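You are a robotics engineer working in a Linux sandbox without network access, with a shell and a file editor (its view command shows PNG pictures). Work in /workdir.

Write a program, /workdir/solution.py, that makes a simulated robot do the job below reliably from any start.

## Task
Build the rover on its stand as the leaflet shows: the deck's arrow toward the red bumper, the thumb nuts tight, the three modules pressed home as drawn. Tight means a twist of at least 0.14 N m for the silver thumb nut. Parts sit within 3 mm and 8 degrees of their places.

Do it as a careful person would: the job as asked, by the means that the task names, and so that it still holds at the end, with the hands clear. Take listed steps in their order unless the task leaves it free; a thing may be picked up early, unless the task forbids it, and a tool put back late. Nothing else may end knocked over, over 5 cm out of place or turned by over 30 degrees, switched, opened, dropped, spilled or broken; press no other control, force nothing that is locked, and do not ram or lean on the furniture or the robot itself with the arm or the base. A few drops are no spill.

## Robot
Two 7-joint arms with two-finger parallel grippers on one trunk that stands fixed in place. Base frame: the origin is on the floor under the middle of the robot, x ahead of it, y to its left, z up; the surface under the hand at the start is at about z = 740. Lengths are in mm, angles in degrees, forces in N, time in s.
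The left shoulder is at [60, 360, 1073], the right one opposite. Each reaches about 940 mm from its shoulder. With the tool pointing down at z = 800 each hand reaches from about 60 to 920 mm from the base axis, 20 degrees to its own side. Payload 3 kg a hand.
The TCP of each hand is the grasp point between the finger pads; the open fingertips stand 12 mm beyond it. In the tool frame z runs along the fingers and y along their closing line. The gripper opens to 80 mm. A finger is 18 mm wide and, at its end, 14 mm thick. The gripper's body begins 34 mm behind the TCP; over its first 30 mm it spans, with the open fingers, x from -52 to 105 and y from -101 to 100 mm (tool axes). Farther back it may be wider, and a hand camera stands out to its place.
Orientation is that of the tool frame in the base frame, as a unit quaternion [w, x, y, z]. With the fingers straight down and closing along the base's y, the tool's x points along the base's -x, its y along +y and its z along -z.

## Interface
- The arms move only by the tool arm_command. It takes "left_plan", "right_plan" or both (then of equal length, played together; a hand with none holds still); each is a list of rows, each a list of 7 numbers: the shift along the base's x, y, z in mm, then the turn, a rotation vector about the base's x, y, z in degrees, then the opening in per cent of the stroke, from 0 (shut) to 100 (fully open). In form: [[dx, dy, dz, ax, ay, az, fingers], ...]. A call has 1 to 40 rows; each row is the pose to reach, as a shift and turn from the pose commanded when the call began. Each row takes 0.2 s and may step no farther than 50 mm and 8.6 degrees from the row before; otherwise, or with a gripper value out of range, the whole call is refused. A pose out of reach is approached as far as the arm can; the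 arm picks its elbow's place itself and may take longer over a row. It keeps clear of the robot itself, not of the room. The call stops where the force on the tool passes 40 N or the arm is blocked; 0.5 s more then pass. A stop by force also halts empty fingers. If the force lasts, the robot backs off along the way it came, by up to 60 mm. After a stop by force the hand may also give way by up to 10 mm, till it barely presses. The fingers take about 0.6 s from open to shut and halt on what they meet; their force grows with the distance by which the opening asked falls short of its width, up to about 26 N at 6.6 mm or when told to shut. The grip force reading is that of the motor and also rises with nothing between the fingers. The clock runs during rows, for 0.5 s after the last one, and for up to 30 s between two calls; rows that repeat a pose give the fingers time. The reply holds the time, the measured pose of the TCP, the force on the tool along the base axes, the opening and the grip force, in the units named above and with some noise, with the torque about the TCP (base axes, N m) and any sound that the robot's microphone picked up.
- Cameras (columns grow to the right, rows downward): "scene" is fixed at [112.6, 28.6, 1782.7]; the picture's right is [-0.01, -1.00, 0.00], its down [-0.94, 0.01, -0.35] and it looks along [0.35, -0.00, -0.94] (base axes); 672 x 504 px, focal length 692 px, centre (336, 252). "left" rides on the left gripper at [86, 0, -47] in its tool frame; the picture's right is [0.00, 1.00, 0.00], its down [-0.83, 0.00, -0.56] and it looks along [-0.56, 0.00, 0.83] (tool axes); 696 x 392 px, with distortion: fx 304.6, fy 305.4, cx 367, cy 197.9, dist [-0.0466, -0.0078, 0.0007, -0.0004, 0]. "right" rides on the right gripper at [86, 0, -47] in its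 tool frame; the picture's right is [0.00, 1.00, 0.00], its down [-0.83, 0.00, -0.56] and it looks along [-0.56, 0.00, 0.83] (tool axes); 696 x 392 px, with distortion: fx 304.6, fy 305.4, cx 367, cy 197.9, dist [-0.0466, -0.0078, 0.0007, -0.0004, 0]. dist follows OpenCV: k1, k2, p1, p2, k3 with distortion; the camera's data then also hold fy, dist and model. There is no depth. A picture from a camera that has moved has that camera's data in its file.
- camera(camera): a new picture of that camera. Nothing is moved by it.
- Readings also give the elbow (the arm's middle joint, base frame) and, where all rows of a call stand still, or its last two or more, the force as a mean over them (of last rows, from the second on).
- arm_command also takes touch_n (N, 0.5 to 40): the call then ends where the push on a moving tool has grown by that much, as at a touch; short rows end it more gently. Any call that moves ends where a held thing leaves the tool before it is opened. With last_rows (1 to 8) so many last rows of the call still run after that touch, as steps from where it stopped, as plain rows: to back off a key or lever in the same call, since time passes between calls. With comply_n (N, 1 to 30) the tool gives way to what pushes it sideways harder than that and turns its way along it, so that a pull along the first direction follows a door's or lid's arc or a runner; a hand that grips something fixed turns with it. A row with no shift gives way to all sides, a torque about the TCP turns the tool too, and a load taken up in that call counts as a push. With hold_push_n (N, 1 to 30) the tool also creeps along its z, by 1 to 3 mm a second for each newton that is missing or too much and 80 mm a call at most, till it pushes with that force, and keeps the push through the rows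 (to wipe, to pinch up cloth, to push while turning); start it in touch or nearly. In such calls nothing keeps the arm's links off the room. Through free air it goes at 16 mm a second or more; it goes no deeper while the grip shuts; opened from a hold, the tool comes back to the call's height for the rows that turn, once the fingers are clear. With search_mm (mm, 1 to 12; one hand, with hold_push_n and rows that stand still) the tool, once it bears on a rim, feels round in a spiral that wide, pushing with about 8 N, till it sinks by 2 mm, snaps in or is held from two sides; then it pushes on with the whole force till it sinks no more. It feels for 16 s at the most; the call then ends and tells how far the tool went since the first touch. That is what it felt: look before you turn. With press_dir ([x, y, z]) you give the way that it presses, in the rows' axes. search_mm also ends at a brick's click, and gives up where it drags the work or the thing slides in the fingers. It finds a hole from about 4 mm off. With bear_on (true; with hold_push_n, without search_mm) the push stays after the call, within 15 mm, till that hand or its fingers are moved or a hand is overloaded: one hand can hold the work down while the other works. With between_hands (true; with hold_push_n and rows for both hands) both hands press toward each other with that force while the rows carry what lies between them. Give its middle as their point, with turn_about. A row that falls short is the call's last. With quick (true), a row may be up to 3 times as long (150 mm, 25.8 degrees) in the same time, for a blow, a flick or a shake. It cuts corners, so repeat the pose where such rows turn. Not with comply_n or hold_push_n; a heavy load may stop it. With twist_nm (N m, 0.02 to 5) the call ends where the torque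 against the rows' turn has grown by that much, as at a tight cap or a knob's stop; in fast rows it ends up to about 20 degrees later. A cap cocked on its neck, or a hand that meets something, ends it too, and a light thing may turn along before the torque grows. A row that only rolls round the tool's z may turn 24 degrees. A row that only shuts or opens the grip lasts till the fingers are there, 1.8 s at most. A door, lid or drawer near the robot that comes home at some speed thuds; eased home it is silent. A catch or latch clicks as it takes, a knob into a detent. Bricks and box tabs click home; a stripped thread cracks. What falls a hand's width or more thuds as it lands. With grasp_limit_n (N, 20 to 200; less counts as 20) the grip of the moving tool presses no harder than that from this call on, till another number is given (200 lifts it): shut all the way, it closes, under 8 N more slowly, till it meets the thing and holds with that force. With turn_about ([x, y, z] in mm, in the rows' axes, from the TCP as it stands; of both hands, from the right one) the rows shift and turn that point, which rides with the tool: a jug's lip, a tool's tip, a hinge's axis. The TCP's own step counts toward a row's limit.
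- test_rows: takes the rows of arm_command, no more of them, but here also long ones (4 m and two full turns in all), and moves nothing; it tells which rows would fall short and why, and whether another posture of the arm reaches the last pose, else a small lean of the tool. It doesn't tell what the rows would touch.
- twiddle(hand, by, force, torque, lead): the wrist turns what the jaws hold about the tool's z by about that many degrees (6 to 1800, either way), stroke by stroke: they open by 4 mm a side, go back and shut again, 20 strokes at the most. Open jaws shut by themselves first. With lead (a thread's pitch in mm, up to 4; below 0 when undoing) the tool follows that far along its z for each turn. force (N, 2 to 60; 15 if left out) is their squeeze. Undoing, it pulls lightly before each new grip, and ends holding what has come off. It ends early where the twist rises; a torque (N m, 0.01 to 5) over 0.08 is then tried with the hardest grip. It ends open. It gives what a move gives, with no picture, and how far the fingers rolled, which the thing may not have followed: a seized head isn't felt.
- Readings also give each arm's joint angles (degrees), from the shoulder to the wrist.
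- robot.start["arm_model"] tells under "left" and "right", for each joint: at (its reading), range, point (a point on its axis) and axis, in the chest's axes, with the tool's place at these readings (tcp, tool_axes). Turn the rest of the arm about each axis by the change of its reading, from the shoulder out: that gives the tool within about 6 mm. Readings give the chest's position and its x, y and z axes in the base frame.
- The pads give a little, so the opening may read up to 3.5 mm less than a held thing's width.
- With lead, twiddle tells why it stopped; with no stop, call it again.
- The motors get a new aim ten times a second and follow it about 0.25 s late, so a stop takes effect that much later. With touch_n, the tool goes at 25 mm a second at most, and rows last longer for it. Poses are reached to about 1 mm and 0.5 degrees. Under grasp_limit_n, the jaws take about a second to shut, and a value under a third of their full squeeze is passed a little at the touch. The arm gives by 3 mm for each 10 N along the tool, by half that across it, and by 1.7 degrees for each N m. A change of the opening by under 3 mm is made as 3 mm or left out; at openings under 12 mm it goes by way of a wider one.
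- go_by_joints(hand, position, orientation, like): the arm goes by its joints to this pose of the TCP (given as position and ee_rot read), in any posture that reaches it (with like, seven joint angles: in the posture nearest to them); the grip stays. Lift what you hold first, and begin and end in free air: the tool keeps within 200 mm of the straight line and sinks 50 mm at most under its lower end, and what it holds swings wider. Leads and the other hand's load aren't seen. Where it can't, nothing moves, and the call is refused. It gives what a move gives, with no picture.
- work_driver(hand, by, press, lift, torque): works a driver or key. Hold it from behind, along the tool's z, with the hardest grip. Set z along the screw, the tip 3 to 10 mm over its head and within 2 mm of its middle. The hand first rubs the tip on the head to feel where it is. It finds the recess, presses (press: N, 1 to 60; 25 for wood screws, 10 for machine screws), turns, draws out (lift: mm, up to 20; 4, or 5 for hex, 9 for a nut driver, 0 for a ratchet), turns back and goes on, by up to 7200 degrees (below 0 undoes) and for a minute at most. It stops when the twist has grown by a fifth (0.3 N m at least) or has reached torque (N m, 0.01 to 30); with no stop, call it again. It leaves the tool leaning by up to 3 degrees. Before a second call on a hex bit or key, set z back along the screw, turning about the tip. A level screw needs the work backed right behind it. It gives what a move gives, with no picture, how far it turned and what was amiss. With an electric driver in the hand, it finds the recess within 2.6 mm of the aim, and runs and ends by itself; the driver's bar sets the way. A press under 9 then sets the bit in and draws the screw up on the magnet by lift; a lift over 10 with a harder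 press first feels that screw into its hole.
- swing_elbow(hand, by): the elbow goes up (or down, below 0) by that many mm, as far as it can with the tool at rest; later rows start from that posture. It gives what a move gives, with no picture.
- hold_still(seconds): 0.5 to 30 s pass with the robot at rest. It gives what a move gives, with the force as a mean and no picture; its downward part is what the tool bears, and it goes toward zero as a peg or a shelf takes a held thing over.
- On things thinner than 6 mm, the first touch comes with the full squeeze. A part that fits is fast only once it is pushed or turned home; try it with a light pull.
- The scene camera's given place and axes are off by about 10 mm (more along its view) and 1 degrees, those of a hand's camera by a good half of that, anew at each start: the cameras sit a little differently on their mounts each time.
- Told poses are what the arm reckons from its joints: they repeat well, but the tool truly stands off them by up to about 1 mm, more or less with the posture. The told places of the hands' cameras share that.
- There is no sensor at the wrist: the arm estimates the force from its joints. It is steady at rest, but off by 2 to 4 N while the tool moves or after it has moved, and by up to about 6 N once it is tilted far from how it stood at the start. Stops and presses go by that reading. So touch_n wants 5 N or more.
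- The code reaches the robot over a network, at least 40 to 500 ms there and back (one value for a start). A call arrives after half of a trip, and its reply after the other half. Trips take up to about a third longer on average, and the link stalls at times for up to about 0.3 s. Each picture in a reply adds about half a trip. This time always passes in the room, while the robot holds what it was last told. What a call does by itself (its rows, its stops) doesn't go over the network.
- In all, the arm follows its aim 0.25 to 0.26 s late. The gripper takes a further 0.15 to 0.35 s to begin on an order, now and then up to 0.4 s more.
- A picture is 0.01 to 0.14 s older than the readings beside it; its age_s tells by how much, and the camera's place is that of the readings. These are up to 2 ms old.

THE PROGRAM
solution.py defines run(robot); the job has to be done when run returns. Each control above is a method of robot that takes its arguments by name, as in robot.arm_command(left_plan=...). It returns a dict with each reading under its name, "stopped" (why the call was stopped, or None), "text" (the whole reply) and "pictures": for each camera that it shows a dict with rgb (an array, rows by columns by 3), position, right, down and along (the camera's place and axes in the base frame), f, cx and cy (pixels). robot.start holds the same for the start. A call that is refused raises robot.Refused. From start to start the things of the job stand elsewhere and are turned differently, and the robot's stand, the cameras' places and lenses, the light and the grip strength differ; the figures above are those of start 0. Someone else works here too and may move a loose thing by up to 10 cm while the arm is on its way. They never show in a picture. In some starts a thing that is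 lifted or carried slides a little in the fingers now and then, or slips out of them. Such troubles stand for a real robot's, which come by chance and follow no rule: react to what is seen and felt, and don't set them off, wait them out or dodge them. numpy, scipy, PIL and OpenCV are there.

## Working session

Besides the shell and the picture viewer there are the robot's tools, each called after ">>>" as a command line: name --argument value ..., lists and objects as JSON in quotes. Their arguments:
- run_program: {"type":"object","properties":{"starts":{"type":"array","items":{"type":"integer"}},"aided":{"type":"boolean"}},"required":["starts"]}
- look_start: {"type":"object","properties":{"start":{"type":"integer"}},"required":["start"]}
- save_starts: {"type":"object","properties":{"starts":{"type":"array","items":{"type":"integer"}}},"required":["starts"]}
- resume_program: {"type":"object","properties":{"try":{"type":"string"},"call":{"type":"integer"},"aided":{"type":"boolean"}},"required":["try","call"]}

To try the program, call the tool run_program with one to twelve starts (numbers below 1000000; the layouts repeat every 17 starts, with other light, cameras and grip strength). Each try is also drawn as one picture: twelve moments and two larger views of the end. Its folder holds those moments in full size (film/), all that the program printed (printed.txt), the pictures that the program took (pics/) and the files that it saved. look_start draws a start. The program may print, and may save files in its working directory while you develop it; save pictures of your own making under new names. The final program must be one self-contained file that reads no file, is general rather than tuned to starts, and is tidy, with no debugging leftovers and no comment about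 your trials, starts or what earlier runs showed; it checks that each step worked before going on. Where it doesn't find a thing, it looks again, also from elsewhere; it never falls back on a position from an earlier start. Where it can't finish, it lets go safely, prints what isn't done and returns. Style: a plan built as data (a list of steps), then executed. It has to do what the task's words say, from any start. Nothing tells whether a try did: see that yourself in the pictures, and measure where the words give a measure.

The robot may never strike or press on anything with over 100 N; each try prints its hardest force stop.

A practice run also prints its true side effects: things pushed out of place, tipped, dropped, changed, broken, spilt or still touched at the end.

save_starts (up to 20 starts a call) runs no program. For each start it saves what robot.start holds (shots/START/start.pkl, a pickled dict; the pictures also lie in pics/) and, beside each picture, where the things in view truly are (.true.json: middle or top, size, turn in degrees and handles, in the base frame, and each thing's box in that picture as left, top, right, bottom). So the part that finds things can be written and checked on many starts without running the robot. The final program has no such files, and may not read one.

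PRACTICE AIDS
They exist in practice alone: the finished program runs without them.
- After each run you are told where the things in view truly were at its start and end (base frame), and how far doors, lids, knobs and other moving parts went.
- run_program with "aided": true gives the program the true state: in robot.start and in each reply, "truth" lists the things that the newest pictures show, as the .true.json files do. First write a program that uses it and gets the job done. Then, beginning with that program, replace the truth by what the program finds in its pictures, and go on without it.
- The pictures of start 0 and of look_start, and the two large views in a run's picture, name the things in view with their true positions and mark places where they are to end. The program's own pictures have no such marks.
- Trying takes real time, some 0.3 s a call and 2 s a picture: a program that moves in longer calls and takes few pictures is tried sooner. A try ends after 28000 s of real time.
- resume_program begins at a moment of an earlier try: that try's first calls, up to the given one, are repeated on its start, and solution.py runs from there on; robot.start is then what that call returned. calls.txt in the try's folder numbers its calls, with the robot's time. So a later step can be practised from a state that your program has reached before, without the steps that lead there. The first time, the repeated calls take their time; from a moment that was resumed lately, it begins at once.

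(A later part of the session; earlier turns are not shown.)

```bash
cd /workdir/dev/src; cat f_arm.py g_plan.py
```

```text
# ---------------------------------------------------------------- the arms

class Linkage:
    """The kinematics of one arm, for many postures at once."""

    def __init__(self, start, side):
        model, chest = start["arm_model"][side], pose(start["chest position"], np.transpose(start["chest axes"]))
        self.zero, self.points = np.array(model["at"]), outward(chest, model["point"])
        self.axes = unit(model["axis"]) @ chest[:3, :3].T
        self.tool = tool_pose(start, side)
        self.low, self.high = np.array(model["range"], float).T
        self.low[3], self.low[5], self.high[3] = 27, -26, 176

    def forward(self, joints):
        """Tool poses, wrist places, and how the tools move with each joint (in units of 200 mm and of radians)."""
        axes, at, spins, pivots = np.eye(3)[None], np.zeros((len(joints), 3)), [], []
        for axis, point, change in zip(self.axes, self.points, np.radians(joints - self.zero).T[..., None, None]):
            pivots.append(at + axes @ point)
            cross = np.cross(np.eye(3), axis)
            axes = axes @ (np.eye(3) + np.sin(change) * cross + (1 - np.cos(change)) * (cross @ cross))
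            spins.append(axes @ axis)
            at = pivots[-1] - axes @ point
        tools, spins = pose(at, axes) @ self.tool, np.stack(spins, 1)
        sweeps = np.cross(spins, tools[:, None, :3, 3] - np.stack(pivots, 1)) / 200
        return tools, pivots[5], np.concatenate([sweeps, spins], 2)

    def solve(self, tools):
        """Elbow-up postures for tool poses, their wrist places, and their strain: from 0, infinite out of reach."""
        wrists = tools[:, :3, 3] - 200 * tools[:, :3, 2] - self.points[0]
        bearing = np.degrees(np.arctan2(wrists[:, 1], wrists[:, 0]))
        yaw = np.degrees(np.arctan2(-tools[:, 1, 0] - tools[:, 0, 1], tools[:, 1, 1] - tools[:, 0, 0]))
        way = np.sign(self.axes[0, 2])
        joints = np.tile([0.0, 15, 0, 120, 0, 45, 0], (len(tools), 1))
        joints[:, 0], joints[:, 6] = way * bearing, way * (bearing - yaw)
        ease = np.array([1, 1, 0.05, 1, 1, 1, 1])[:, None]
        for _ in range(10):
            reached, wrists, rates = self.forward(joints)
            miss = difference(reached, tools) / np.repeat([200, np.degrees(1)], 3)
            push = np.linalg.solve(rates.swapaxes(1, 2) @ (ease * rates) + 1e-3 * np.eye(6), miss[..., None])
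            change = np.degrees(ease * rates @ push)[..., 0]
            joints += change * np.minimum(1, 25 / (abs(change).max(1, keepdims=True) + 1e-9))
        middle = (self.low[6] + self.high[6]) / 2
        joints[:, 6] = (joints[:, 6] - middle + 180) % 360 + middle - 180
        room = np.minimum(joints - self.low, self.high - joints).min(1)
        strain = ramp(room, 25, 6) ** 2 + ramp(abs(joints[:, 4]), 45, 130) + ramp(abs(joints[:, 2]), 10, 30)
        fine = (room > 6) & (length(miss) < 0.01) & (abs(joints[:, 4]) < 130) & (abs(joints[:, 2]) < 30)
        return joints, wrists, np.where(fine, strain, np.inf)


def tool_pose(readings, side):
    w, x, y, z = readings[side + "_ee_rot"]
    return pose(readings[side + "_position"], Rotation.from_quat([x, y, z, w]).as_matrix())


def tool_axes(yaw, lean=0):
    """Fingers down; the camera looks toward yaw, and more steeply as lean grows."""
    return turn(yaw * Z) @ turn((180 + lean) * Y)


def backed_off(tools, far):
    return tools @ pose(-far * Z)


class Setback(Exception):
    """Something didn't go as planned and has to be tried anew, after a look round the spot if one is given."""

    def __init__(self, message, spot=None):
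        super().__init__(message)
        self.spot = spot


class Arm:
    """One arm with its hand, its camera and what it holds. Its poses are in the frame that it has been given."""

    def __init__(self, robot, side):
        self.robot, self.side, self.outside = robot, side, 1 if side == "left" else -1
        self.linkage = Linkage(robot.start, side)
        self.reply, self.commanded, self.jaws = robot.start, tool_pose(robot.start, side), STROKE
        self.mount = inverse(self.commanded) @ camera_pose(robot.start["pictures"][side])
        self.frame, self.correction = np.eye(4), np.eye(4)
        self.load, self.held, self.barred = None, np.eye(4), []

    def reading(self, name):
        return np.array(self.reply[f"{self.side}_{name}"], float)

    @property
    def tool(self):
        return inverse(self.frame) @ tool_pose(self.reply, self.side)

    @property
    def aim(self):
        return inverse(self.frame) @ self.commanded

    def strain(self, tools):
        """How awkward these tool poses are for this arm; infinite where it can't take them."""
        _, wrists, strain = self.linkage.solve(self.frame @ tools)
        crossing = np.maximum(-self.outside * (self.frame @ tools)[:, 1, 3], -self.outside * wrists[:, 1])
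        along, _, high = inward(self.frame, wrists).T
        fine = (crossing < 280) & (high > 165) & (along < WALL - 95)
        for mm, degrees in (apart(refused, tools) for refused in self.barred):
            strain = strain + 6 * ramp(mm, 160, 80) * ramp(degrees, 60, 15)
        return np.where(fine, strain + ramp(crossing, 0, 280) ** 2 + ramp(high, 215, 165), np.inf)

    def play(self, poses, jaws=None, **guards):
        """Takes the tool through poses, with one opening or one for each; tells whether it went all the way."""
        openings = np.broadcast_to(np.clip(self.jaws if jaws is None else jaws, 0, STROKE), len(poses))
        for first in range(0, len(poses), 40):
            part = self.frame @ np.array(poses[first:first + 40])
            rows = np.c_[difference(self.commanded, part), 100 * openings[first:first + 40] / STROKE]
            self.reply = self.robot.arm_command(**{f"{self.side}_plan": rows.tolist()}, **guards)
            self.commanded, self.jaws = part[-1], rows[-1, 6] * STROKE / 100
            if self.reply["stopped"] or "out of reach" in self.reply["text"]:
                self.commanded = tool_pose(self.reply, self.side)
                return False
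        return True

    def slide(self, goal, step=35, **guards):
        """Goes straight to a pose, so many mm a row, and slower at the end."""
        six = difference(self.aim, goal)
        count = int(np.ceil(max(length(six[:3]) / step, length(six[3:]) / 7, 1)))
        shares = np.r_[np.arange(1, count), count - 0.3, count] / count
        return self.play(stepped(self.aim, shares[:, None] * six), **guards)

    def set_jaws(self, opening):
        if abs(opening - self.jaws) > 1:
            self.play([self.aim] * 2, opening)
        return self.reading("opening")

    def grip(self, limit=200):
        self.play([self.aim] * 2, 0, grasp_limit_n=limit)
        return self.reading("opening")

    def heard(self, sound):
        return any(line.startswith("heard") and sound in line for line in self.reply["text"].splitlines())

    def posture(self, goal):
        joints = self.linkage.solve((self.frame @ goal)[None])[0]
        return np.clip(joints[0], self.linkage.low + 2, self.linkage.high - 2)

    def swing(self, goal):
        """Goes to a pose by the joints, and ends with the elbow up."""
        target = self.frame @ goal
        x, y, z, w = Rotation.from_matrix(target[:3, :3]).as_quat().tolist()
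        try:
            self.reply = self.robot.go_by_joints(hand=self.side, position=target[:3, 3].tolist(),
                                                 orientation=[w, x, y, z], like=self.posture(goal).tolist())
        except self.robot.Refused:
            return False
        arrived = not self.reply["stopped"] and max(apart(self.tool, goal)) < 4
        self.commanded = target if arrived else tool_pose(self.reply, self.side)
        return arrived

    def settle(self, goal, within=0.3, **guards):
        """Creeps to a pose till the tool is measured there; the aim then differs by what the joints stick."""
        free = self.slide(goal, 6, **guards)
        for _ in range(4):
            miss = difference(self.tool, goal)
            if not free or length(self.reading("wrist_force")) > 9 or not within < length(miss[:3] * (1, 1, 0.5)) < 3:
                break
            free = self.play([stepped(self.aim, 0.7 * miss)])
        return free and apart(self.tool, goal)[0] < 2

    def eyes(self, tools):
        return (tools @ self.mount @ self.correction)[..., :3, 3]

    def viewpoint(self, spot, far, axes):
        """The tool pose, with these axes, from which the camera looks at a spot."""
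        camera = self.mount @ self.correction
        return pose(spot - axes @ outward(camera, (0, -0.1 * far, far)), axes)

    def look(self):
        self.reply = self.robot.hold_still(seconds=0.5)
        picture = self.robot.camera(camera=self.side)["pictures"][self.side]
        return View(picture, self.mount, self.reading("opening")).placed(self.frame, self.correction)


# ---------------------------------------------------------------- planning grasps

Reach = namedtuple("Reach", "cost tool opening")
Transfer = namedtuple("Transfer", "cost arm width held pick put")


def shell(shape, step):
    """Points all over a shape, its corners among them."""
    points = []
    for solid in shape.solids:
        ticks = [np.linspace(-1, 1, int(np.ceil(2 * half / step)) + 1) for half in solid.half]
        cube = np.array([p for p in itertools.product(*ticks) if max(map(abs, p[:2])) == 1 or p[2] == 1])
        if solid.axis == 2:
            cube = cube[(cube[:, 2] == 1) | (np.arange(len(cube)) % 5 == 0)]
            cube[:, :2] /= np.maximum(length(cube[:, :2]), 1)[:, None]
        points.append(solid.centre + cube * solid.half)
    points = np.concatenate(points)
    return points[shape.distance(points + 0.1 * Z) > -0.05]


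FINGER_SHELL, PALM_SHELL = shell(FINGER, 4.4), shell(PALM, 9)
FEELERS = np.array([(x, side * y, FINGERTIP) for side in (-1, 1) for x in (-9, 9) for y in (0, 14)]
                   + [(x, y, -34) for x in (-20, 20) for y in (-95, -50, 0, 50, 95)])
FEELER_SIDES = np.repeat([-1, 1, 0], [4, 4, 10])
GAPS = np.array([7, 4.5, 2.5])
SKEWS = [0 * Z, 13 * Z, -13 * Z, 12 * X, -12 * X, 25 * Z, -25 * Z]
HOPELESS = 10.0


def finger_points(tools, openings):
    openings = np.broadcast_to(openings, len(tools))[:, None]
    return np.concatenate([carried(tools @ finger, FINGER_SHELL) for finger in finger_poses(openings)], 1)


def headroom(relief, points):
    return (points[..., 2] - relief.at(points)).min(-1)


def crowding(relief, tools, openings):
    """How tight these poses are for the hand: 0 with room all round, infinite where it would touch."""
    costs, palm = np.full(len(tools), np.inf), carried(tools, PALM_SHELL)
    free = (headroom(relief.wider[4], palm) > 2) & (palm[..., 0].max(1) < WALL - 30)
    palm, fingers = palm[free], finger_points(tools[free], np.broadcast_to(openings, len(tools))[free])
    low = headroom(relief.wider[1], fingers)
    costs[free] = (np.where(low > 1.2, 0.4 * ramp(low, 3, 1.2), np.inf)
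                   + 1.2 * (headroom(relief.wider[2], fingers) < 1) + 0.5 * (headroom(relief.wider[4], fingers) < 1)
                   + 1.0 * (headroom(relief.wider[6], palm) < 3) + 0.5 * ramp(headroom(relief.wider[10], palm), 10, 2))
    for failed in relief.shunned:
        parallel = abs(np.sum(tools[:, :3, :3] * failed[:3, :3], 1)).min(1) > np.cos(np.radians(20))
        costs += 1.5 * parallel * (length(tools[:, :3, 3] - failed[:3, 3]) < 12)
    return costs


def slant(downward):
    """The cost of a tool that doesn't point straight down, from the downward part of its axis."""
    return np.where(downward > 0.34, (np.degrees(np.arccos(np.clip(downward, -1, 1))) / 45) ** 2, np.inf)


def best_reaches(relief, arms, tools, widths, costs):
    """For each arm and each row of alternative tool poses: the best of them, and how far the jaws can open there."""
    live = np.isfinite(costs)
    choices = np.minimum(widths[np.nonzero(live)[0]] + 2 * GAPS[:, None], STROKE)
    tight = np.array([extra + crowding(relief, tools[live], choice) for choice, extra in zip(choices, (0, 0.15, 0.6))])
    openings, total = np.zeros(costs.shape), costs.copy()
    openings[live], total[live] = tight.argmin(0).choose(choices), costs[live] + tight.min(0)
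    for back in (12, 28, 50):
        live = np.isfinite(total)
        total[live] += 0.3 * crowding(relief, backed_off(tools[live], back), openings[live])
    live, reaches = np.isfinite(total), []
    for arm in arms:
        mine = total.copy()
        if live.any():
            mine[live] += np.maximum(arm.strain(tools[live]), arm.strain(moved(backed_off(tools[live], 50), 60 * Z)))
        best = np.arange(len(tools)), mine.argmin(1)
        reaches.append(Reach(mine[best], tools[best], openings[best]))
    return reaches


def rough_costs(grasps, poses, relief):
    """For each grasp and each pose of the part: the cost of the tool's slant, infinite where the hand plainly collides."""
    costs = slant(-grasps.tools[:, :3, 2] @ poses[:, 2, :3].T)
    spread = np.minimum(grasps.widths / 2 + GAPS[-1], STROKE / 2)[:, None, None] * FEELER_SIDES[:, None] * Y
    feelers = (FEELERS + spread) @ grasps.tools[:, :3, :3].swapaxes(1, 2) + grasps.tools[:, None, :3, 3]
    for column, where in zip(costs.T, poses):
        live = np.flatnonzero(np.isfinite(column))
        column[live[headroom(relief.wider[1], outward(where, feelers[live])) < 1.2]] = np.inf
    return costs


def search_transfer(kind, start, goals, relief, arms, askew, enough):
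    """The best transfer that costs less than enough, with the jaws coming at the part askew by that turn."""
    def skewed(grasps):
        slope = np.radians(length(askew))
        return grasps._replace(tools=grasps.tools @ pose(axes=turn(askew)),
                               widths=grasps.widths / np.cos(slope) + 18 * np.tan(slope))

    starts = start @ kind.alike
    ends = np.concatenate([goal @ kind.alike[:len(ROUND)] for _, goal in goals])
    picks = rough_costs(skewed(kind.grasps), starts, relief)
    picks += 3 * (kind.grasps.tools[:, :3, 1] @ starts[:, 2, :3].T) ** 2 * kind.round
    live = np.isfinite(picks.min(1)) & (skewed(kind.grasps).widths < STROKE - 5)
    grasps, picks = Grasps(*(column[live] for column in kind.grasps)), picks[live]
    puts = 1.3 * rough_costs(grasps, ends, relief) + np.repeat([cost for cost, _ in goals], len(ends) // len(goals))
    bounds, best = grasps.costs + picks.min(1) + puts.min(1), None
    order = np.lexsort((bounds, grasps.families))
    ranks = np.arange(len(order)) - np.searchsorted(grasps.families[order], grasps.families[order])
    order = order[np.isin(ranks, (0, 1, 3, 7, 15, 31))]
    order, batch = order[np.argsort(bounds[order])], max(12, 400 // len(ends))
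    for number in range(8):
        chosen, order = order[:batch * 2 ** number:2 ** number], order[batch * 2 ** number:]
        chosen = chosen[bounds[chosen] + skew_cost(askew) < enough - 0.15]
        if not len(chosen):
            break
        some = Grasps(*(column[chosen] for column in grasps))
        taking = best_reaches(relief, arms, starts @ skewed(some).tools[:, None], skewed(some).widths, picks[chosen])
        hopeless = np.where(np.isfinite(np.min([reach.cost for reach in taking], 0)), 0, np.inf)
        leaving = best_reaches(relief, arms, ends @ some.tools[:, None], some.widths, puts[chosen] + hopeless[:, None])
        for arm, pick, put in zip(arms, taking, leaving):
            costs = some.costs + pick.cost + put.cost + skew_cost(askew) + 0.15 * arms.index(arm)
            k = costs.argmin()
            if costs[k] < enough:
                enough = costs[k]
                best = Transfer(costs[k], arm, some.widths[k], inverse(some.tools[k]),
                                *(Reach(*(column[k] for column in reach)) for reach in (pick, put)))
    return best


def skew_cost(askew):
    return abs(askew) @ (0.16, 0, 0.1)


def best_transfer(kind, start, goals, relief, arms, enough=HOPELESS, skews=SKEWS):
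    """The best way for one hand to take a part from a pose to one of the goals, each a cost with a pose."""
    best = None
    for askew in skews:
        if skew_cost(askew) + 1 < enough:
            best = search_transfer(kind, start, goals, relief, arms, askew, enough) or best
            enough = best.cost if best else enough
    return best


def lowered(kind, where, relief):
    """A part's pose once it has come straight down onto what is under it."""
    return moved(where, -headroom(relief, outward(where, kind.skin)) * Z)


def free_places(kind, relief):
    """Level places on the mat or the blocks where a part can be set down: those with the most room round them."""
    around = np.array([r * turn(a) @ X for r in np.linspace(0, 1, 6) for a in ROUND])
    mat = [(x, y, MAT_TOP) for x in range(-340, 341, 10) for y in range(-175, 40, 10) if y < -125 or abs(x) > 210]
    places = np.array(mat + [(x, y, MAT_TOP + 22) for x, y in BLOCKS if kind.shape.radius < 32], float)
    level = relief.at(places[:, None] + 12 * around).min(1) > places[:, 2] - 1
    level &= BARE_BENCH.at(places[:, None] + 0.8 * (kind.shape.radius + 8) * around).min(1) > MAT_TOP - 1
    for room in (45, 30, 20, 10, 0, -6):
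        free = level & (relief.wider[6].at(places[:, None] + (kind.shape.radius + room) * around).max(1) < places[:, 2] + 1)
        if free.sum() > 15:
            break
    return places[free]


def stops_for(kind, rest, near, relief, count):
    """Poses, turned every way, in which a part can be set down with one side up."""
    places = free_places(kind, relief)
    nearness = np.exp(-length(places - near) / 120)
    for yaw in RANDOM.uniform(0, 360) + 137.5 * np.arange(count if len(places) else 0):
        axes = turn(yaw * Z) @ turn_onto(rest, Z)
        yield lowered(kind, pose(RANDOM.choice(places, p=nearness / nearness.sum()) - axes @ kind.shape.middle, axes), relief)


def best_stopover(kind, start, goals, relief, arms, later):
    """The best way to set a part down so that a new grasp takes it to its goal, or at least nearer to upright.

    later is the relief as it will be when the part is taken up again.
    """
    options = []
    for rest in kind.steady_rests:
        stops = []
        for stop in stops_for(kind, rest, start[:3, 3], later, 14):
            onward = best_transfer(kind, stop, goals, later, arms, 7, SKEWS[:1])
            stops.append((1.5 * onward.cost if onward else 12 + angle(rest, Z) / 20, stop))
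            if sum(cost < 12 for cost, _ in stops) > 5:
                break
        first = stops and best_transfer(kind, start, stops, relief, arms, HOPELESS + min(cost for cost, _ in stops))
        options += [first] if first else []
        if first and first.cost < 12:
            break
    return min(options, key=lambda option: option.cost, default=None)


def way_out(kind, where, tool, width, relief):
    """The least shift that brings a grasped part out from under whatever hangs over it."""
    shifts = np.array([3 * Z] + [3 * Z + far * turn(a) @ X for far in (3, 6, 10, 15, 22, 30) for a in ROUND])
    points = carried(moved(where, shifts), kind.skin)
    covered = np.mean(points[..., 2] < relief.wider[1].at(points), 1)
    blocked = np.isinf(crowding(relief, moved(tool, shifts), width))
    return shifts[np.argmin(np.maximum(covered, 0.01) + 0.002 * length(shifts) + blocked)]
```

```bash
cd /workdir/dev; cat src/z_dev.py 2>/dev/null || cat z_dev.py; cat sm.sh L build.sh
```

```text
# ================================================================ development wrapper
import pickle, time, os, sys, traceback, glob
np.set_printoptions(precision=1, suppress=True, linewidth=200)
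cv2.setNumThreads(1)
_OUT = open('log.txt', 'w'); _T0 = time.time(); _N = [0]; _TS = [0]
def say(*a): print(f'#{_N[0]}', *a, file=_OUT, flush=True)
def fmt(p): return f"({p[0,3]:.1f},{p[1,3]:.1f},{p[2,3]:.1f} t{angle(p[:3,2],Z):.0f})"
def six(a, b): return ' '.join(f'{v:.1f}' for v in difference(a, b))
class Spy:
    def __init__(s, r): s.r = r; s.start = r.start; s.Refused = r.Refused
    def __getattr__(s, name):
        def call(**k):
            t = time.time()
            try: r = getattr(s.r, name)(**k)
            except s.Refused as e: say('REFUSED', name, e); raise
            _N[0] += 1; _TS[0] = r.get('time_s', _TS[0])
            h = k.get('hand') or ('left' if 'left_plan' in k else 'right' if 'right_plan' in k else None)
            extra = [l[:170] for l in r['text'].split('\n') if not l.startswith(('left_', 'right_', 'chest', 'time_s', 'stops so far', 'left joints allow', 'right joints allow'))]
            if h: say('  .', name[:3], h[0], len(k.get(h + '_plan', [])), r[h + '_position'], 'F', r[h + '_wrist_force'], 'M', r[h + '_wrist_torque'], 'op', r[h + '_opening'], r[h + '_finger_force'], f"q{np.array(r[h + '_joint angles']).astype(int).tolist()} {time.time() - t:.1f}s")
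            if h and extra: say('  NOTE', extra)
            return r
        return call
def wrap(owner, name, after=None, before=None):
    f = owner[name] if isinstance(owner, dict) else getattr(owner, name)
    def g(*a, **k):
        m = before(*a, **k) if before else None
        r = f(*a, **k)
        if after: after(r, m, *a, **k)
        return r
    g.__name__ = name
    owner.__setitem__(name, g) if isinstance(owner, dict) else setattr(owner, name, g)
_B = [None]; os.makedirs('views', exist_ok=True)
def things(b): return [(t.kind.name, t.pose, t.seat and t.seat.name, t.stopovers, t.fast) for t in b.scene.things] if b.scene else []
def _look(v, m, arm):
    d = {k: x for k, x in v.__dict__.items() if k != 'rgb'}
    pickle.dump(dict(view=d, png=cv2.imencode('.png', v.rgb)[1], side=arm.side, things=things(_B[0]), load=arm.load and _B[0].scene.things.index(arm.load), held=arm.held, frame=arm.frame, correction=arm.correction), open(f'views/{_N[0]}.pkl', 'wb')); say('  look')
wrap(Arm, 'look', _look)
wrap(Hands, 'take', before=lambda s, t, tr: say('TAKE', t.kind.name, fmt(t.pose), f"{tr.arm.side} c{tr.cost:.1f} w{tr.width:.0f} op{tr.pick.opening:.0f}/{tr.put.opening:.0f} {angle(tr.pick.tool[:3,2],-Z):.0f}/{angle(tr.put.tool[:3,2],-Z):.0f} ->", fmt(tr.put.tool @ tr.held)))
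wrap(Hands, 'refind', lambda r, m, s, t, v: say(' refind', six(m, t.pose)), lambda s, t, v: t.pose)
wrap(Hands, 'study_load', lambda r, m, s, a: say(' held', six(m, a.held)), lambda s, a: a.held)
wrap(Builder, 'follow_board', lambda r, m, s, *a: m is not s.arms[0].frame and say('REANCHOR', six(np.eye(4), inverse(m) @ s.arms[0].frame)), lambda s, *a: s.arms[0].frame)
wrap(Builder, 'locate_seat', lambda r, m, s, seat, *a: say(' seat', six(seat.pose, r)))
wrap(Builder, 'sink', lambda r, m, s, a, low: say(f' sink {a.load.kind.name} above {a.tool[2,3] - low:.1f}', fmt(a.tool @ a.held), 'F', a.reading('wrist_force')))
wrap(Builder, 'push', lambda r, m, s, a, limit, low: say(f' push {limit} snap {r} above {a.tool[2,3] - low - 2:.1f}', 'F', a.reading('wrist_force')))
wrap(Builder, 'stroke', lambda r, m, s, a, t, a0, a1, *x: say(f' stroke {a1 - a0} twist {r[1]:.2f}', fmt(r[0])))
wrap(Arm, 'settle', lambda r, m, a, g, *x, **k: say('  settle', r, _N[0] - m, six(g, a.tool)), lambda *a, **k: _N[0])
wrap(globals(), 'confirm', lambda r, m, k, w, *a, **kw: say('  confirm', k.name, r and f'{r.score:.2f}/{r.share:.2f} {six(w, r.pose)}'))
wrap(globals(), 'identify', lambda r, m, spot, *a: say('  identify', spot, r and f'{r.kind.name} {r.score:.2f}/{r.share:.2f} {fmt(r.pose)}'))
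wrap(globals(), 'fit', lambda r, m, sh, st, *a, **k: sys._getframe(2).f_code.co_name not in ('search', 'confirm') and say('  fit', sys._getframe(2).f_code.co_name, f'{r[1]:.2f}', six(st, r[0])))
_print = print
def print(*a, **k):
    if 'file' not in k: say('PRINT', *a)
    _print(*a, **k)
def checkpoint(b, n):
    arms = [{k: x for k, x in a.__dict__.items() if k not in ('robot', 'linkage', 'reply', 'load')} | dict(link=a.linkage.__dict__) for a in b.arms]
    extra = {k: v for k, v in b.__dict__.items() if k not in ('arms', 'scene', 'working')}
    pickle.dump(dict(step=n, arms=arms, extra=extra, working=b.working and b.working.side, things=things(b), fixed=[([tuple(x) for x in s.solids], s.step, p) for s, p in b.scene.fixed[2:]]), open(f'ck{_N[0]}.pkl', 'wb'))
def restore(robot, f):
    d = pickle.load(open(f, 'rb')); b = Builder.__new__(Builder); b.arms = []; b.__dict__.update(d['extra'])
    for x in d['arms']:
        a = Arm.__new__(Arm); a.linkage = Linkage.__new__(Linkage); a.linkage.__dict__.update(x.pop('link')); a.__dict__.update(x, robot=robot, reply=robot.start, load=None); b.arms.append(a)
    b.working = next((a for a in b.arms if a.side == d['working']), None)
    b.scene = Scene([(Shape([Solid(*x) for x in s], st), p) for s, st, p in d['fixed']])
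    for n, p, seat, so, *fast in d['things']:
        t = Thing(KINDS[n], p); t.fast = any(fast); t.stopovers = so; t.seat = next((s for s in SEATS if s.name == seat), None); b.scene.things.append(t)
    return b, d['step']
RESUME, UNTIL, ONLY = None, 99, None
_attempt, _run, _Builder_init = attempt, run, Builder.__init__
def attempt(b, step, *a, **k):
    _B[0] = b; n = [s.name for s in PLAN].index(step.name) if step.name in [s.name for s in PLAN] else -1
    if n == UNTIL: checkpoint(b, n)
    if n >= UNTIL: return True
    say('STEP', n, step.name, f'sim {_TS[0]:.0f} real {time.time() - _T0:.0f} cpu {time.process_time():.0f}')
    if b.scene and n >= 0: checkpoint(b, n)
    return _attempt(b, step, *a, **k)
def run(robot):
    robot = Spy(robot)
    try:
        if RESUME:
            b, n = restore(robot, RESUME); _B[0] = b; _N[0] = int(RESUME.split('ck')[-1][:-4])
            if callable(ONLY): ONLY(b)
            else:
                for step in [PLAN[k] for k in ONLY] if ONLY else PLAN[n:]:
                    if not attempt(b, step) and step.needed: break
                b.withdraw()
        else: _run(robot)
    except Exception: say('CRASH', traceback.format_exc()); raise
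    import resource
    say('END', f'sim {_TS[0]:.0f} real {time.time() - _T0:.0f} cpu {time.process_time():.0f} mem {resource.getrusage(0).ru_maxrss >> 10}')
#!/usr/bin/env bash
for d in /workdir/runs/*$1_start*; do echo "== $(basename $d) $(grep -E ' END ' $d/log.txt | cut -c1-60) grip $(grep '  \. ' $d/log.txt | grep -oP 'op \S+ \K\S+' | sort -n | tail -20 | head -1) takes $(grep -c TAKE $d/log.txt)"; grep -E 'PRINT|CRASH|REFUSED|REANCHOR|Error|NOTE' $d/log.txt | grep -v "NOTE \['heard: snap'\]" | cut -c1-${2:-130} | head -${3:-25}; done
#!/usr/bin/env bash
awk -v a=$2 -v b=$3 '{n=substr($1,2)+0} n>=a&&n<=b' /workdir/runs/*${1%/*}_start${1#*/}/log.txt | sed -E 's/ M \[[^]]*\]//; s/, /,/g; s/ [0-9.]+s$//' | cut -c1-150
#!/usr/bin/env bash
# build.sh            -> final solution;  build.sh dev "python lines" [extra file] -> with logging wrapper
cd /workdir/dev
cat src/*.py > ../solution.py
if [ "$1" = dev ]; then cat z_dev.py >> ../solution.py; [ -n "$3" ] && cat $3 >> ../solution.py; echo "$2" >> ../solution.py; fi
python -m py_compile ../solution.py && wc -l ../solution.py
```

```bash
cd /workdir/runs; for s in 2 4 5 6 10 12 18; do echo "== $s"; grep -E "REFUSED|PRINT|REANCHOR" 014_start$s/log.txt | cut -c1-260 | head -24; done
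```

```text
== 2
#87 REFUSED go_by_joints it found no way there; nothing moved
#89 REFUSED go_by_joints it found no way there; nothing moved
#89 PRINT place the rear left wheel drive: the right hand was stopped on its way
#660 PRINT place the rear right thumb nut: the thumb nut isn't where it was
#820 REFUSED go_by_joints it found no way there; nothing moved
#822 REFUSED go_by_joints it found no way there; nothing moved
#822 PRINT place the rear right thumb nut: the left hand was stopped on its way
#894 REFUSED go_by_joints it found no way there; nothing moved
#896 REFUSED go_by_joints it found no way there; nothing moved
#896 PRINT place the rear right thumb nut: the left hand was stopped on its way
#1173 PRINT place the front right thumb nut: no thumb nut lies where a hand can take it
#1319 PRINT place the front right thumb nut: no thumb nut lies where a hand can take it
#1464 PRINT place the front right thumb nut: no thumb nut lies where a hand can take it
#1613 PRINT place the front right thumb nut: no thumb nut lies where a hand can take it
#1764 PRINT place the front right thumb nut: no thumb nut lies where a hand can take it
#1913 PRINT place the front right thumb nut: no thumb nut lies where a hand can take it
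#2063 PRINT place the front right thumb nut: no thumb nut lies where a hand can take it
#2208 PRINT place the front right thumb nut: no thumb nut lies where a hand can take it
#2354 PRINT place the front right thumb nut: no thumb nut lies where a hand can take it
#2499 PRINT place the front right thumb nut: no thumb nut lies where a hand can take it
#2499 PRINT Not done: place the front right thumb nut, tighten the front right thumb nut, place the controller, press the controller, place the motor driver, press the motor driver, place the range sensor, press the range sensor, check the rover
== 4
== 5
#148 PRINT place the front left wheel drive: the right hand was stopped on its way
#150 PRINT place the front left wheel drive: the wheel drive has slipped out
#889 REFUSED go_by_joints it found no way there; nothing moved
#890 REFUSED go_by_joints it found no way there; nothing moved
#891 PRINT place the front right thumb nut: the left hand was stopped on its way
#893 REFUSED go_by_joints it found no way there; nothing moved
#894 REFUSED go_by_joints it found no way there; nothing moved
#895 PRINT place the front right thumb nut: the left hand was stopped on its way
#897 REFUSED go_by_joints it found no way there; nothing moved
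#898 REFUSED go_by_joints it found no way there; nothing moved
#899 PRINT place the front right thumb nut: the left hand was stopped on its way
#901 REFUSED go_by_joints it found no way there; nothing moved
#902 REFUSED go_by_joints it found no way there; nothing moved
#903 PRINT place the front right thumb nut: the left hand was stopped on its way
#905 REFUSED go_by_joints it found no way there; nothing moved
#906 REFUSED go_by_joints it found no way there; nothing moved
#907 PRINT place the front right thumb nut: the left hand was stopped on its way
#909 REFUSED go_by_joints it found no way there; nothing moved
#910 REFUSED go_by_joints it found no way there; nothing moved
#911 PRINT place the front right thumb nut: the left hand was stopped on its way
#913 REFUSED go_by_joints it found no way there; nothing moved
#914 REFUSED go_by_joints it found no way there; nothing moved
#915 PRINT place the front right thumb nut: the left hand was stopped on its way
#917 REFUSED go_by_joints it found no way there; nothing moved
== 6
#90 PRINT make room round the chassis: the controller lies otherwise than it seemed
#222 PRINT place the front right wheel drive: the left hand was stopped on its way
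#224 PRINT place the front right wheel drive: the wheel drive has slipped out
#993 PRINT place the controller: the controller doesn't sit in its place
#1189 PRINT The rover is built.
== 10
#96 PRINT place the rear left wheel drive: the left hand was stopped on its way
#933 PRINT place the front right thumb nut: the thumb nut isn't where it was
#956 PRINT place the front right thumb nut: the thumb nut isn't where it was
#979 PRINT place the front right thumb nut: the thumb nut isn't where it was
#1002 PRINT place the front right thumb nut: the thumb nut isn't where it was
#1293 PRINT The rover is built.
== 12
#334 PRINT place the rear right wheel drive: the left hand was stopped on its way
#615 REFUSED go_by_joints it found no way there; nothing moved
#635 PRINT place the rear right spacer: the spacer didn't come up
#701 PRINT place the front right spacer: the right hand was stopped on its way
#1157 PRINT place the front right thumb nut: the thumb nut isn't where it was
#1180 PRINT place the front right thumb nut: the thumb nut isn't where it was
#1203 PRINT place the front right thumb nut: the thumb nut isn't where it was
#1226 PRINT place the front right thumb nut: the thumb nut isn't where it was
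#1249 PRINT place the front right thumb nut: the thumb nut isn't where it was
#1272 PRINT place the front right thumb nut: the thumb nut isn't where it was
#1295 PRINT place the front right thumb nut: the thumb nut isn't where it was
#1318 PRINT place the front right thumb nut: the thumb nut isn't where it was
#1627 PRINT The rover is built.
== 18
#988 REFUSED go_by_joints it found no way there; nothing moved
#1055 PRINT The rover is built.
```

```bash
cd /workdir/dev; ./L 14/2 80 92; echo; ./L 14/2 814 824; echo; ./L 14/5 878 895
```

```text
#80   . arm l 2 [299.0,191.8,860.5] F [-0.9,0.3,2.4] op 79.9 0.0 q[58,-2,2,167,-73,59,-18]
#82   look
#82   fit find_kit 0.65 -2.7 -0.3 0.1 -0.0 -0.0 -0.3
#82   fit find_kit 0.71 0.0 -0.1 0.6 -0.0 0.0 -0.0
#82   fit find_kit 0.74 0.2 -0.1 -0.0 -0.0 -0.0 -0.0
#82   confirm deck 1.66/0.82 -0.0 0.2 -0.1 -0.1 0.0 -0.0
#82   identify [-198.   70.   30.] wheel drive 1.41/0.80 (-197.5,95.9,16.8 t37)
#82   identify [-362.  -98.   40.] wheel drive 1.60/0.72 (-387.3,-108.9,21.4 t33)
#82   identify [394. -38.   5.] motor driver 1.83/0.79 (401.0,-47.3,9.8 t0)
#82   identify [ -18. -162.   21.] battery 1.28/0.83 (-24.2,-163.8,18.1 t1)
#82   identify [258. -86.  13.] controller 1.00/0.78 (249.4,-93.1,18.3 t3)
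#82   identify [-106. -210.   13.] thumb nut 0.45/0.71 (-105.6,-207.3,9.3 t89)
#82   identify [ 418. -122.   13.] range sensor 1.69/0.62 (422.1,-130.4,6.4 t93)
#82   identify [-262.  -46.   21.] wheel drive 1.26/0.74 (-285.2,-34.6,24.0 t26)
#82   identify [-186. -186.   30.] wheel drive 1.53/0.80 (-194.1,-175.7,23.3 t26)
#82   identify [ 170. -210.   13.] thumb nut 0.50/0.78 (172.4,-202.2,9.0 t49)
#82   identify [ 46. -74.  30.] spacer 0.61/0.82 (44.7,-73.9,19.9 t179)
#82   identify [142. -82.  30.] spacer 0.59/0.86 (142.8,-81.2,19.9 t179)
#82   identify [  98. -186.   30.] spacer 0.52/0.77 (97.7,-187.1,19.6 t0)
#82   identify [10. 78. 13.] thumb nut 0.59/0.70 (9.9,77.3,13.7 t1)
#82   identify [ 66. 122.  22.] spacer 0.48/0.65 (64.7,123.4,11.8 t3)
#82   identify [ 266. -158.   13.] thumb nut 0.61/0.81 (262.9,-158.5,13.9 t2)
#82 STEP 1 find the parts sim 120 real 140 cpu 24
#82 STEP 2 make room round the chassis sim 120 real 140 cpu 24
#82 STEP 3 place the rear left wheel drive sim 120 real 143 cpu 26
#82 TAKE wheel drive (-194.1,-175.7,23.3 t26) right c2.1 w40 op54/49 26/0 -> (-84.0,26.0,52.7 t0)
#83   . go_ l 0 [399.7,400.6,1200.5] F [-0.6,-0.2,-1.0] op 79.9 0.0 q[-6,-39,0,136,0,83,-6]
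#84   . go_ r 0 [306.0,223.5,846.2] F [0.8,-1.4,1.4] op 79.9 0.0 q[66,32,0,108,0,39,67]
#86   look
#87   . arm r 2 [306.1,223.5,846.2] F [0.9,-1.5,1.3] op 54.0 0.0 q[66,32,0,108,0,39,67]
#87 REFUSED go_by_joints it found no way there; nothing moved
#88   . arm r 6 [306.1,223.0,1021.5] F [-0.6,0.0,-0.4] op 54.0 0.1 q[65,17,1,103,0,59,67]
#89   . go_ r 0 [519.6,-219.9,1120.1] F [0.9,-1.0,2.0] op 54.0 0.1 q[23,-2,-8,111,4,88,14]
#89 REFUSED go_by_joints it found no way there; nothing moved
#89 PRINT place the rear left wheel drive: the right hand was stopped on its way
#89 TAKE wheel drive (-387.3,-108.9,21.4 t33) left c2.0 w40 op54/49 33/0 -> (-84.0,26.0,52.7 t0)
#90   . go_ r 0 [400.2,-399.4,1200.0] F [0.9,-0.4,0.9] op 54.0 0.0 q[-6,-39,0,136,0,83,-6]
#91   . go_ l 0 [381.0,425.1,832.2] F [0.8,1.3,1.5] op 79.9 0.0 q[-9,0,-2,159,1,33,2]

#815   look
#815   identify [-46.  62.  13.] None
#815   identify [-46.  62.  13.] None
#815   identify [-46.  62.  13.] None
#815 TAKE thumb nut (-105.2,-206.9,10.7 t90) left c6.3 w21 op35/35 67/23 -> (40.0,-175.0,14.0 t0)
#816   . go_ r 0 [399.9,-400.3,1199.5] F [1.2,0.1,1.6] op 79.9 0.0 q[-6,-39,0,136,0,83,-6]
#817   . go_ l 0 [241.5,91.2,808.2] F [-0.9,-0.8,0.7] op 79.9 0.1 q[60,8,1,154,-29,42,-16]
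#819   look
#820   . arm l 2 [241.6,91.3,808.2] F [-1.4,-0.8,0.9] op 35.9 0.0 q[60,8,2,154,-28,42,-16]
#820 REFUSED go_by_joints it found no way there; nothing moved
#821   . arm l 8 [241.2,91.6,1021.3] F [-1.6,0.8,-1.1] op 35.9 0.0 q[62,-23,3,148,-16,76,-32]
#822   . go_ l 0 [520.0,220.4,1120.4] F [0.1,0.1,1.0] op 35.9 0.1 q[17,-2,-2,111,4,88,14]
#822 REFUSED go_by_joints it found no way there; nothing moved
#822 PRINT place the rear right thumb nut: the left hand was stopped on its way
#823   . arm l 2 [519.8,220.0,1120.5] F [0.1,0.2,1.1] op 79.9 0.0 q[17,-2,-2,111,4,88,14]
#824   . go_ l 0 [564.4,94.2,830.0] F [-0.2,1.9,1.1] op 79.9 0.1 q[21,35,1,103,17,65,27]

#878   . go_ l 0 [398.6,135.6,836.6] F [-1.3,-0.6,-0.9] op 49.6 0.1 q[32,5,1,155,0,18,-70]
#880   look
#881   . arm l 2 [398.6,135.7,836.6] F [-1.5,-0.5,-1.2] op 35.6 0.1 q[32,5,1,155,0,18,-70]
#882   . go_ l 0 [343.3,145.0,775.9] F [-2.7,-1.9,1.4] op 35.6 0.0 q[63,25,-1,158,-113,69,-180]
#884   look
#884   confirm thumb nut 0.31/0.64 -0.1 -0.6 0.5 -4.9 -0.1 -4.4
#884   identify [-218.9 -206.9    9.6] thumb nut 0.44/0.68 (-219.1,-206.5,10.8 t89)
#884  refind -0.2 0.4 1.2 -1.2 -0.1 -2.3
#885   . arm l 7 [371.9,148.9,766.7] F [-4.7,-2.4,1.8] op 35.6 0.1 q[60,27,-4,156,-121,67,-179]
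#885   settle True 1 0.3 -0.2 0.1 0.2 0.1 0.2
#886   . arm l 5 [390.3,150.1,759.2] F [-4.0,-2.3,1.4] op 35.6 0.1 q[58,29,-5,154,-125,66,-179]
#886   settle True 1 0.1 -0.2 0.4 0.0 0.2 -0.1
#887   . arm l 2 [390.2,150.1,759.1] F [-4.1,-2.3,1.4] op 20.9 31.4 q[58,29,-5,154,-125,66,-179]
#888   . arm l 6 [390.3,150.3,782.0] F [-3.7,-1.8,0.6] op 20.9 30.8 q[58,24,-6,156,-125,65,-181]
#889   . arm l 4 [390.9,150.1,842.3] F [-4.1,-2.7,0.8] op 20.3 30.8 q[58,9,-8,162,-123,61,-190]
#889 REFUSED go_by_joints it found no way there; nothing moved
#890   . arm l 7 [390.1,150.0,1020.8] F [-3.6,-2.4,0.7] op 20.3 31.2 q[-15,-53,55,164,-105,3,-209]
#890 REFUSED go_by_joints it found no way there; nothing moved
#891   . arm l 14 [442.0,178.2,1059.5] F [-3.0,-0.2,-0.4] op 20.3 31.0 q[-42,-27,63,130,-164,-32,-165]
#891   NOTE ['left hand out of reach,approached as far as the arm can: row 6 (row 6: joint 5,6 at its end (1 is at the shoulder); short by 12.0 mm and
#891 PRINT place the front right thumb nut: the left hand was stopped on its way
#893   look
#893   fit study_load 0.77 0.0 0.1 -0.1 -0.0 -0.0 -0.0
#893   fit study_load 0.76 0.4 0.1 -0.3 -0.4 0.4 -0.0
#893  held 0.0 0.1 -0.1 -0.0 -0.0 -0.0
#893 REFUSED go_by_joints it found no way there; nothing moved
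#894   . arm l 2 [441.7,177.7,1059.3] F [-2.9,-0.5,-0.5] op 20.3 31.0 q[-42,-27,63,130,-164,-32,-165]
#894 REFUSED go_by_joints it found no way there; nothing moved
#895   . arm l 9 [442.3,178.5,1059.3] F [-3.0,-0.6,-0.7] op 20.3 30.5 q[-42,-26,63,129,-164,-32,-166]
#895   NOTE ['left hand out of reach,approached as far as the arm can: row 1 (row 1: joint 5,6 at its end (1 is at the shoulder); short by 13.0 mm and
#895 PRINT place the front right thumb nut: the left hand was stopped on its way
```

```bash
cd /workdir/dev; ./L 14/5 143 150; echo; ./L 14/6 216 224; echo; ./L 14/10 90 98; echo; ./L 14/12 328 336; echo; ./L 14/12 696 703
```

```text
#143   . arm r 5 [501.1,45.4,785.9] F [0.5,0.6,0.3] op 72.9 0.0 q[40,35,0,114,19,32,76]
#144   . arm r 1 [500.2,45.9,785.6] F [-0.1,-0.1,0.5] op 72.9 0.2 q[40,35,0,114,19,32,76]
#145   . arm r 1 [500.8,45.4,786.9] F [0.4,0.6,-0.7] op 72.9 0.1 q[40,35,0,114,19,32,75]
#145   settle True 3 0.1 0.2 0.7 0.2 0.3 -0.1
#146   . arm r 2 [500.9,45.4,786.9] F [0.5,0.6,-0.8] op 58.8 30.5 q[40,35,0,114,19,32,75]
#147   . arm r 6 [501.0,44.9,809.5] F [-0.1,0.3,-1.7] op 58.8 31.3 q[40,32,0,115,18,34,76]
#148   . arm r 5 [500.5,45.6,885.3] F [0.8,-0.4,-0.2] op 20.9 0.1 q[41,23,-1,116,16,41,79]
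#148   NOTE ['stopped in row 4 (right hand): the held thing left the tool; the commanded pose is now the measured one']
#148 PRINT place the front left wheel drive: the right hand was stopped on its way
#150   look
#150 PRINT place the front left wheel drive: the wheel drive has slipped out

#216   . arm l 6 [448.3,340.3,804.1] F [-0.6,0.2,-1.0] op 73.3 0.0 q[6,10,-4,159,-3,6,18]
#216   settle True 1 -0.4 -0.2 0.1 0.1 -0.1 -0.0
#217   . arm l 5 [450.1,340.7,783.7] F [-1.6,1.0,0.7] op 73.3 0.0 q[6,15,-3,158,-3,2,18]
#218   . arm l 1 [449.3,340.4,784.8] F [-1.7,-0.2,-1.3] op 73.3 0.0 q[8,15,-5,158,-3,3,19]
#219   . arm l 1 [450.1,340.5,783.6] F [-0.9,-0.3,-1.6] op 73.3 0.0 q[6,15,-3,158,-3,2,18]
#219   settle True 3 -0.2 0.3 -0.5 0.2 -0.1 -0.0
#220   . arm l 2 [450.1,340.3,783.6] F [-0.6,0.1,-1.0] op 58.9 44.6 q[6,15,-3,158,-3,2,18]
#221   . arm l 6 [449.8,339.9,807.2] F [-1.2,-0.6,-0.2] op 58.9 43.5 q[6,10,-4,159,-3,6,18]
#222   . arm l 4 [449.6,340.5,875.8] F [-0.3,0.5,-0.1] op 42.9 0.0 q[7,-4,-4,160,-3,20,18]
#222   NOTE ['stopped in row 4 (left hand): the held thing left the tool; the commanded pose is now the measured one']
#222 PRINT place the front right wheel drive: the left hand was stopped on its way
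#224   look
#224 PRINT place the front right wheel drive: the wheel drive has slipped out

#90   . arm l 1 [552.2,134.8,802.3] F [0.6,0.6,1.0] op 24.2 0.0 q[24,35,0,106,2,63,91]
#91   . arm l 1 [553.3,135.6,802.3] F [0.1,0.9,0.4] op 24.2 0.0 q[24,35,0,106,2,63,90]
#92   . arm l 1 [553.4,135.7,802.4] F [0.0,0.4,0.6] op 24.2 0.1 q[24,35,0,106,2,63,91]
#93   . arm l 1 [552.2,134.7,802.4] F [0.1,1.2,0.6] op 24.2 0.0 q[24,35,0,106,2,63,91]
#93   settle True 5 0.6 -0.7 -0.1 -0.0 0.2 0.1
#94   . arm l 2 [552.2,134.7,802.6] F [0.2,0.4,0.8] op 9.5 38.5 q[24,35,0,106,3,63,91]
#95   . arm l 6 [552.1,135.7,826.0] F [0.4,1.3,-1.8] op 9.5 37.9 q[24,33,0,107,3,65,91]
#96   . arm l 4 [552.2,135.8,879.9] F [-0.4,0.4,-1.0] op 0.0 28.7 q[24,27,0,107,3,70,91]
#96   NOTE ['stopped in row 4 (left hand): the held thing left the tool; the commanded pose is now the measured one']
#96 PRINT place the rear left wheel drive: the left hand was stopped on its way
#97   . arm l 2 [552.2,135.8,880.0] F [0.0,0.9,-0.8] op 79.9 0.0 q[24,27,0,107,3,70,91]
#98   . go_ l 0 [566.3,144.5,946.6] F [0.4,-0.2,-0.5] op 79.9 0.1 q[16,11,3,123,17,48,67]

#328   . arm l 5 [630.3,235.0,802.6] F [0.9,-1.5,1.4] op 24.2 0.0 q[19,33,-2,113,-35,44,-138]
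#329   . arm l 1 [630.4,233.7,802.8] F [1.0,-1.1,1.2] op 24.2 0.1 q[19,33,-2,113,-36,44,-138]
#330   . arm l 1 [630.7,234.8,802.6] F [1.0,-1.2,1.2] op 24.2 0.1 q[19,33,-2,113,-36,44,-138]
#330   settle True 3 -0.3 0.3 0.0 -0.0 0.2 -0.2
#331   . arm l 2 [630.7,234.6,802.9] F [1.7,-0.8,2.0] op 9.3 40.8 q[19,33,-2,113,-35,44,-138]
#332   . arm l 6 [630.4,234.9,825.6] F [1.8,-0.5,-0.8] op 9.3 41.0 q[18,30,-1,113,-34,46,-139]
#333   . arm l 4 [630.2,234.9,897.8] F [1.6,-0.6,-0.6] op 10.2 0.1 q[18,22,0,114,-32,53,-143]
#334   . go_ l 0 [630.2,234.8,897.8] F [1.7,-0.7,-0.6] op 0.0 29.9 q[18,22,0,114,-32,53,-143]
#334   NOTE ['stopped (left hand): the held thing left the tool; the commanded pose is now the measured one']
#334 PRINT place the rear right wheel drive: the left hand was stopped on its way
#335   . arm l 2 [630.2,234.8,897.9] F [1.7,-0.7,-0.5] op 80.0 0.0 q[18,22,0,114,-32,53,-143]
#336   . go_ l 0 [611.4,221.7,949.8] F [-0.9,-1.3,0.3] op 80.0 0.0 q[15,9,0,129,-18,33,-119]

#696   . arm r 5 [657.5,-369.2,756.8] F [0.2,0.6,6.1] op 30.1 0.1 q[-1,38,0,114,6,27,-5]
#696   settle True 1 -0.2 -0.1 -0.6 -0.2 0.1 -0.0
#697   . arm r 2 [657.5,-369.2,757.0] F [0.2,0.5,6.3] op 10.8 41.1 q[-2,38,0,114,6,27,-5]
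#698   . arm r 6 [658.2,-372.5,780.0] F [0.3,0.0,0.5] op 10.8 40.5 q[-2,35,0,115,6,29,-5]
#699   . arm r 5 [658.2,-372.1,864.4] F [-0.4,1.7,0.2] op 10.8 40.8 q[-1,25,0,116,5,38,-4]
#700   . go_ r 0 [380.4,21.7,864.5] F [-0.1,1.4,1.7] op 10.8 40.2 q[46,12,3,137,-1,29,-131]
#701   . arm r 7 [380.0,21.5,794.9] F [0.5,1.6,2.4] op 0.0 31.2 q[46,22,3,136,-2,20,-130]
#701   NOTE ['stopped in row 6 (right hand): the held thing left the tool; the commanded pose is now the measured one']
#701 PRINT place the front right spacer: the right hand was stopped on its way
#702   . arm r 2 [380.1,21.5,795.0] F [0.6,1.5,2.3] op 79.7 0.2 q[46,22,3,136,-3,20,-130]
#703   . arm r 2 [380.2,21.6,806.3] F [0.2,1.7,1.7] op 79.7 0.1 q[46,21,3,137,-2,22,-130]
```

```bash
cd /workdir/runs; ls 014_start12 | grep -v '^ck' ; cat 014_start12/printed.txt | tail -5; ls; tail -3 014_start12/calls.txt
```

```text
calls.txt
film
film.png
log.txt
pics
printed.txt
solution.py
views
place the front right thumb nut: the thumb nut isn't where it was
place the front right thumb nut: the thumb nut isn't where it was
place the front right thumb nut: the thumb nut isn't where it was
place the front right thumb nut: the thumb nut isn't where it was
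The rover is built.
002_start1
003_start0
004_start0
006_start0
007_start1
007_start17
007_start2
007_start3
007_start4
007_start5
007_start6
007_start7
007_start8
008_start10
008_start11
008_start12
008_start13
008_start14
008_start15
008_start16
008_start9
009_start0
009_start11
010_start0
011_start0
012_start0
013_start1
013_start11
013_start3
013_start8
014_start10
014_start12
014_start18
014_start2
014_start4
014_start5
014_start6
1626 2471.3 s hold_still
1627 2471.4 s camera
1628 2479.7 s go_by_joints
```

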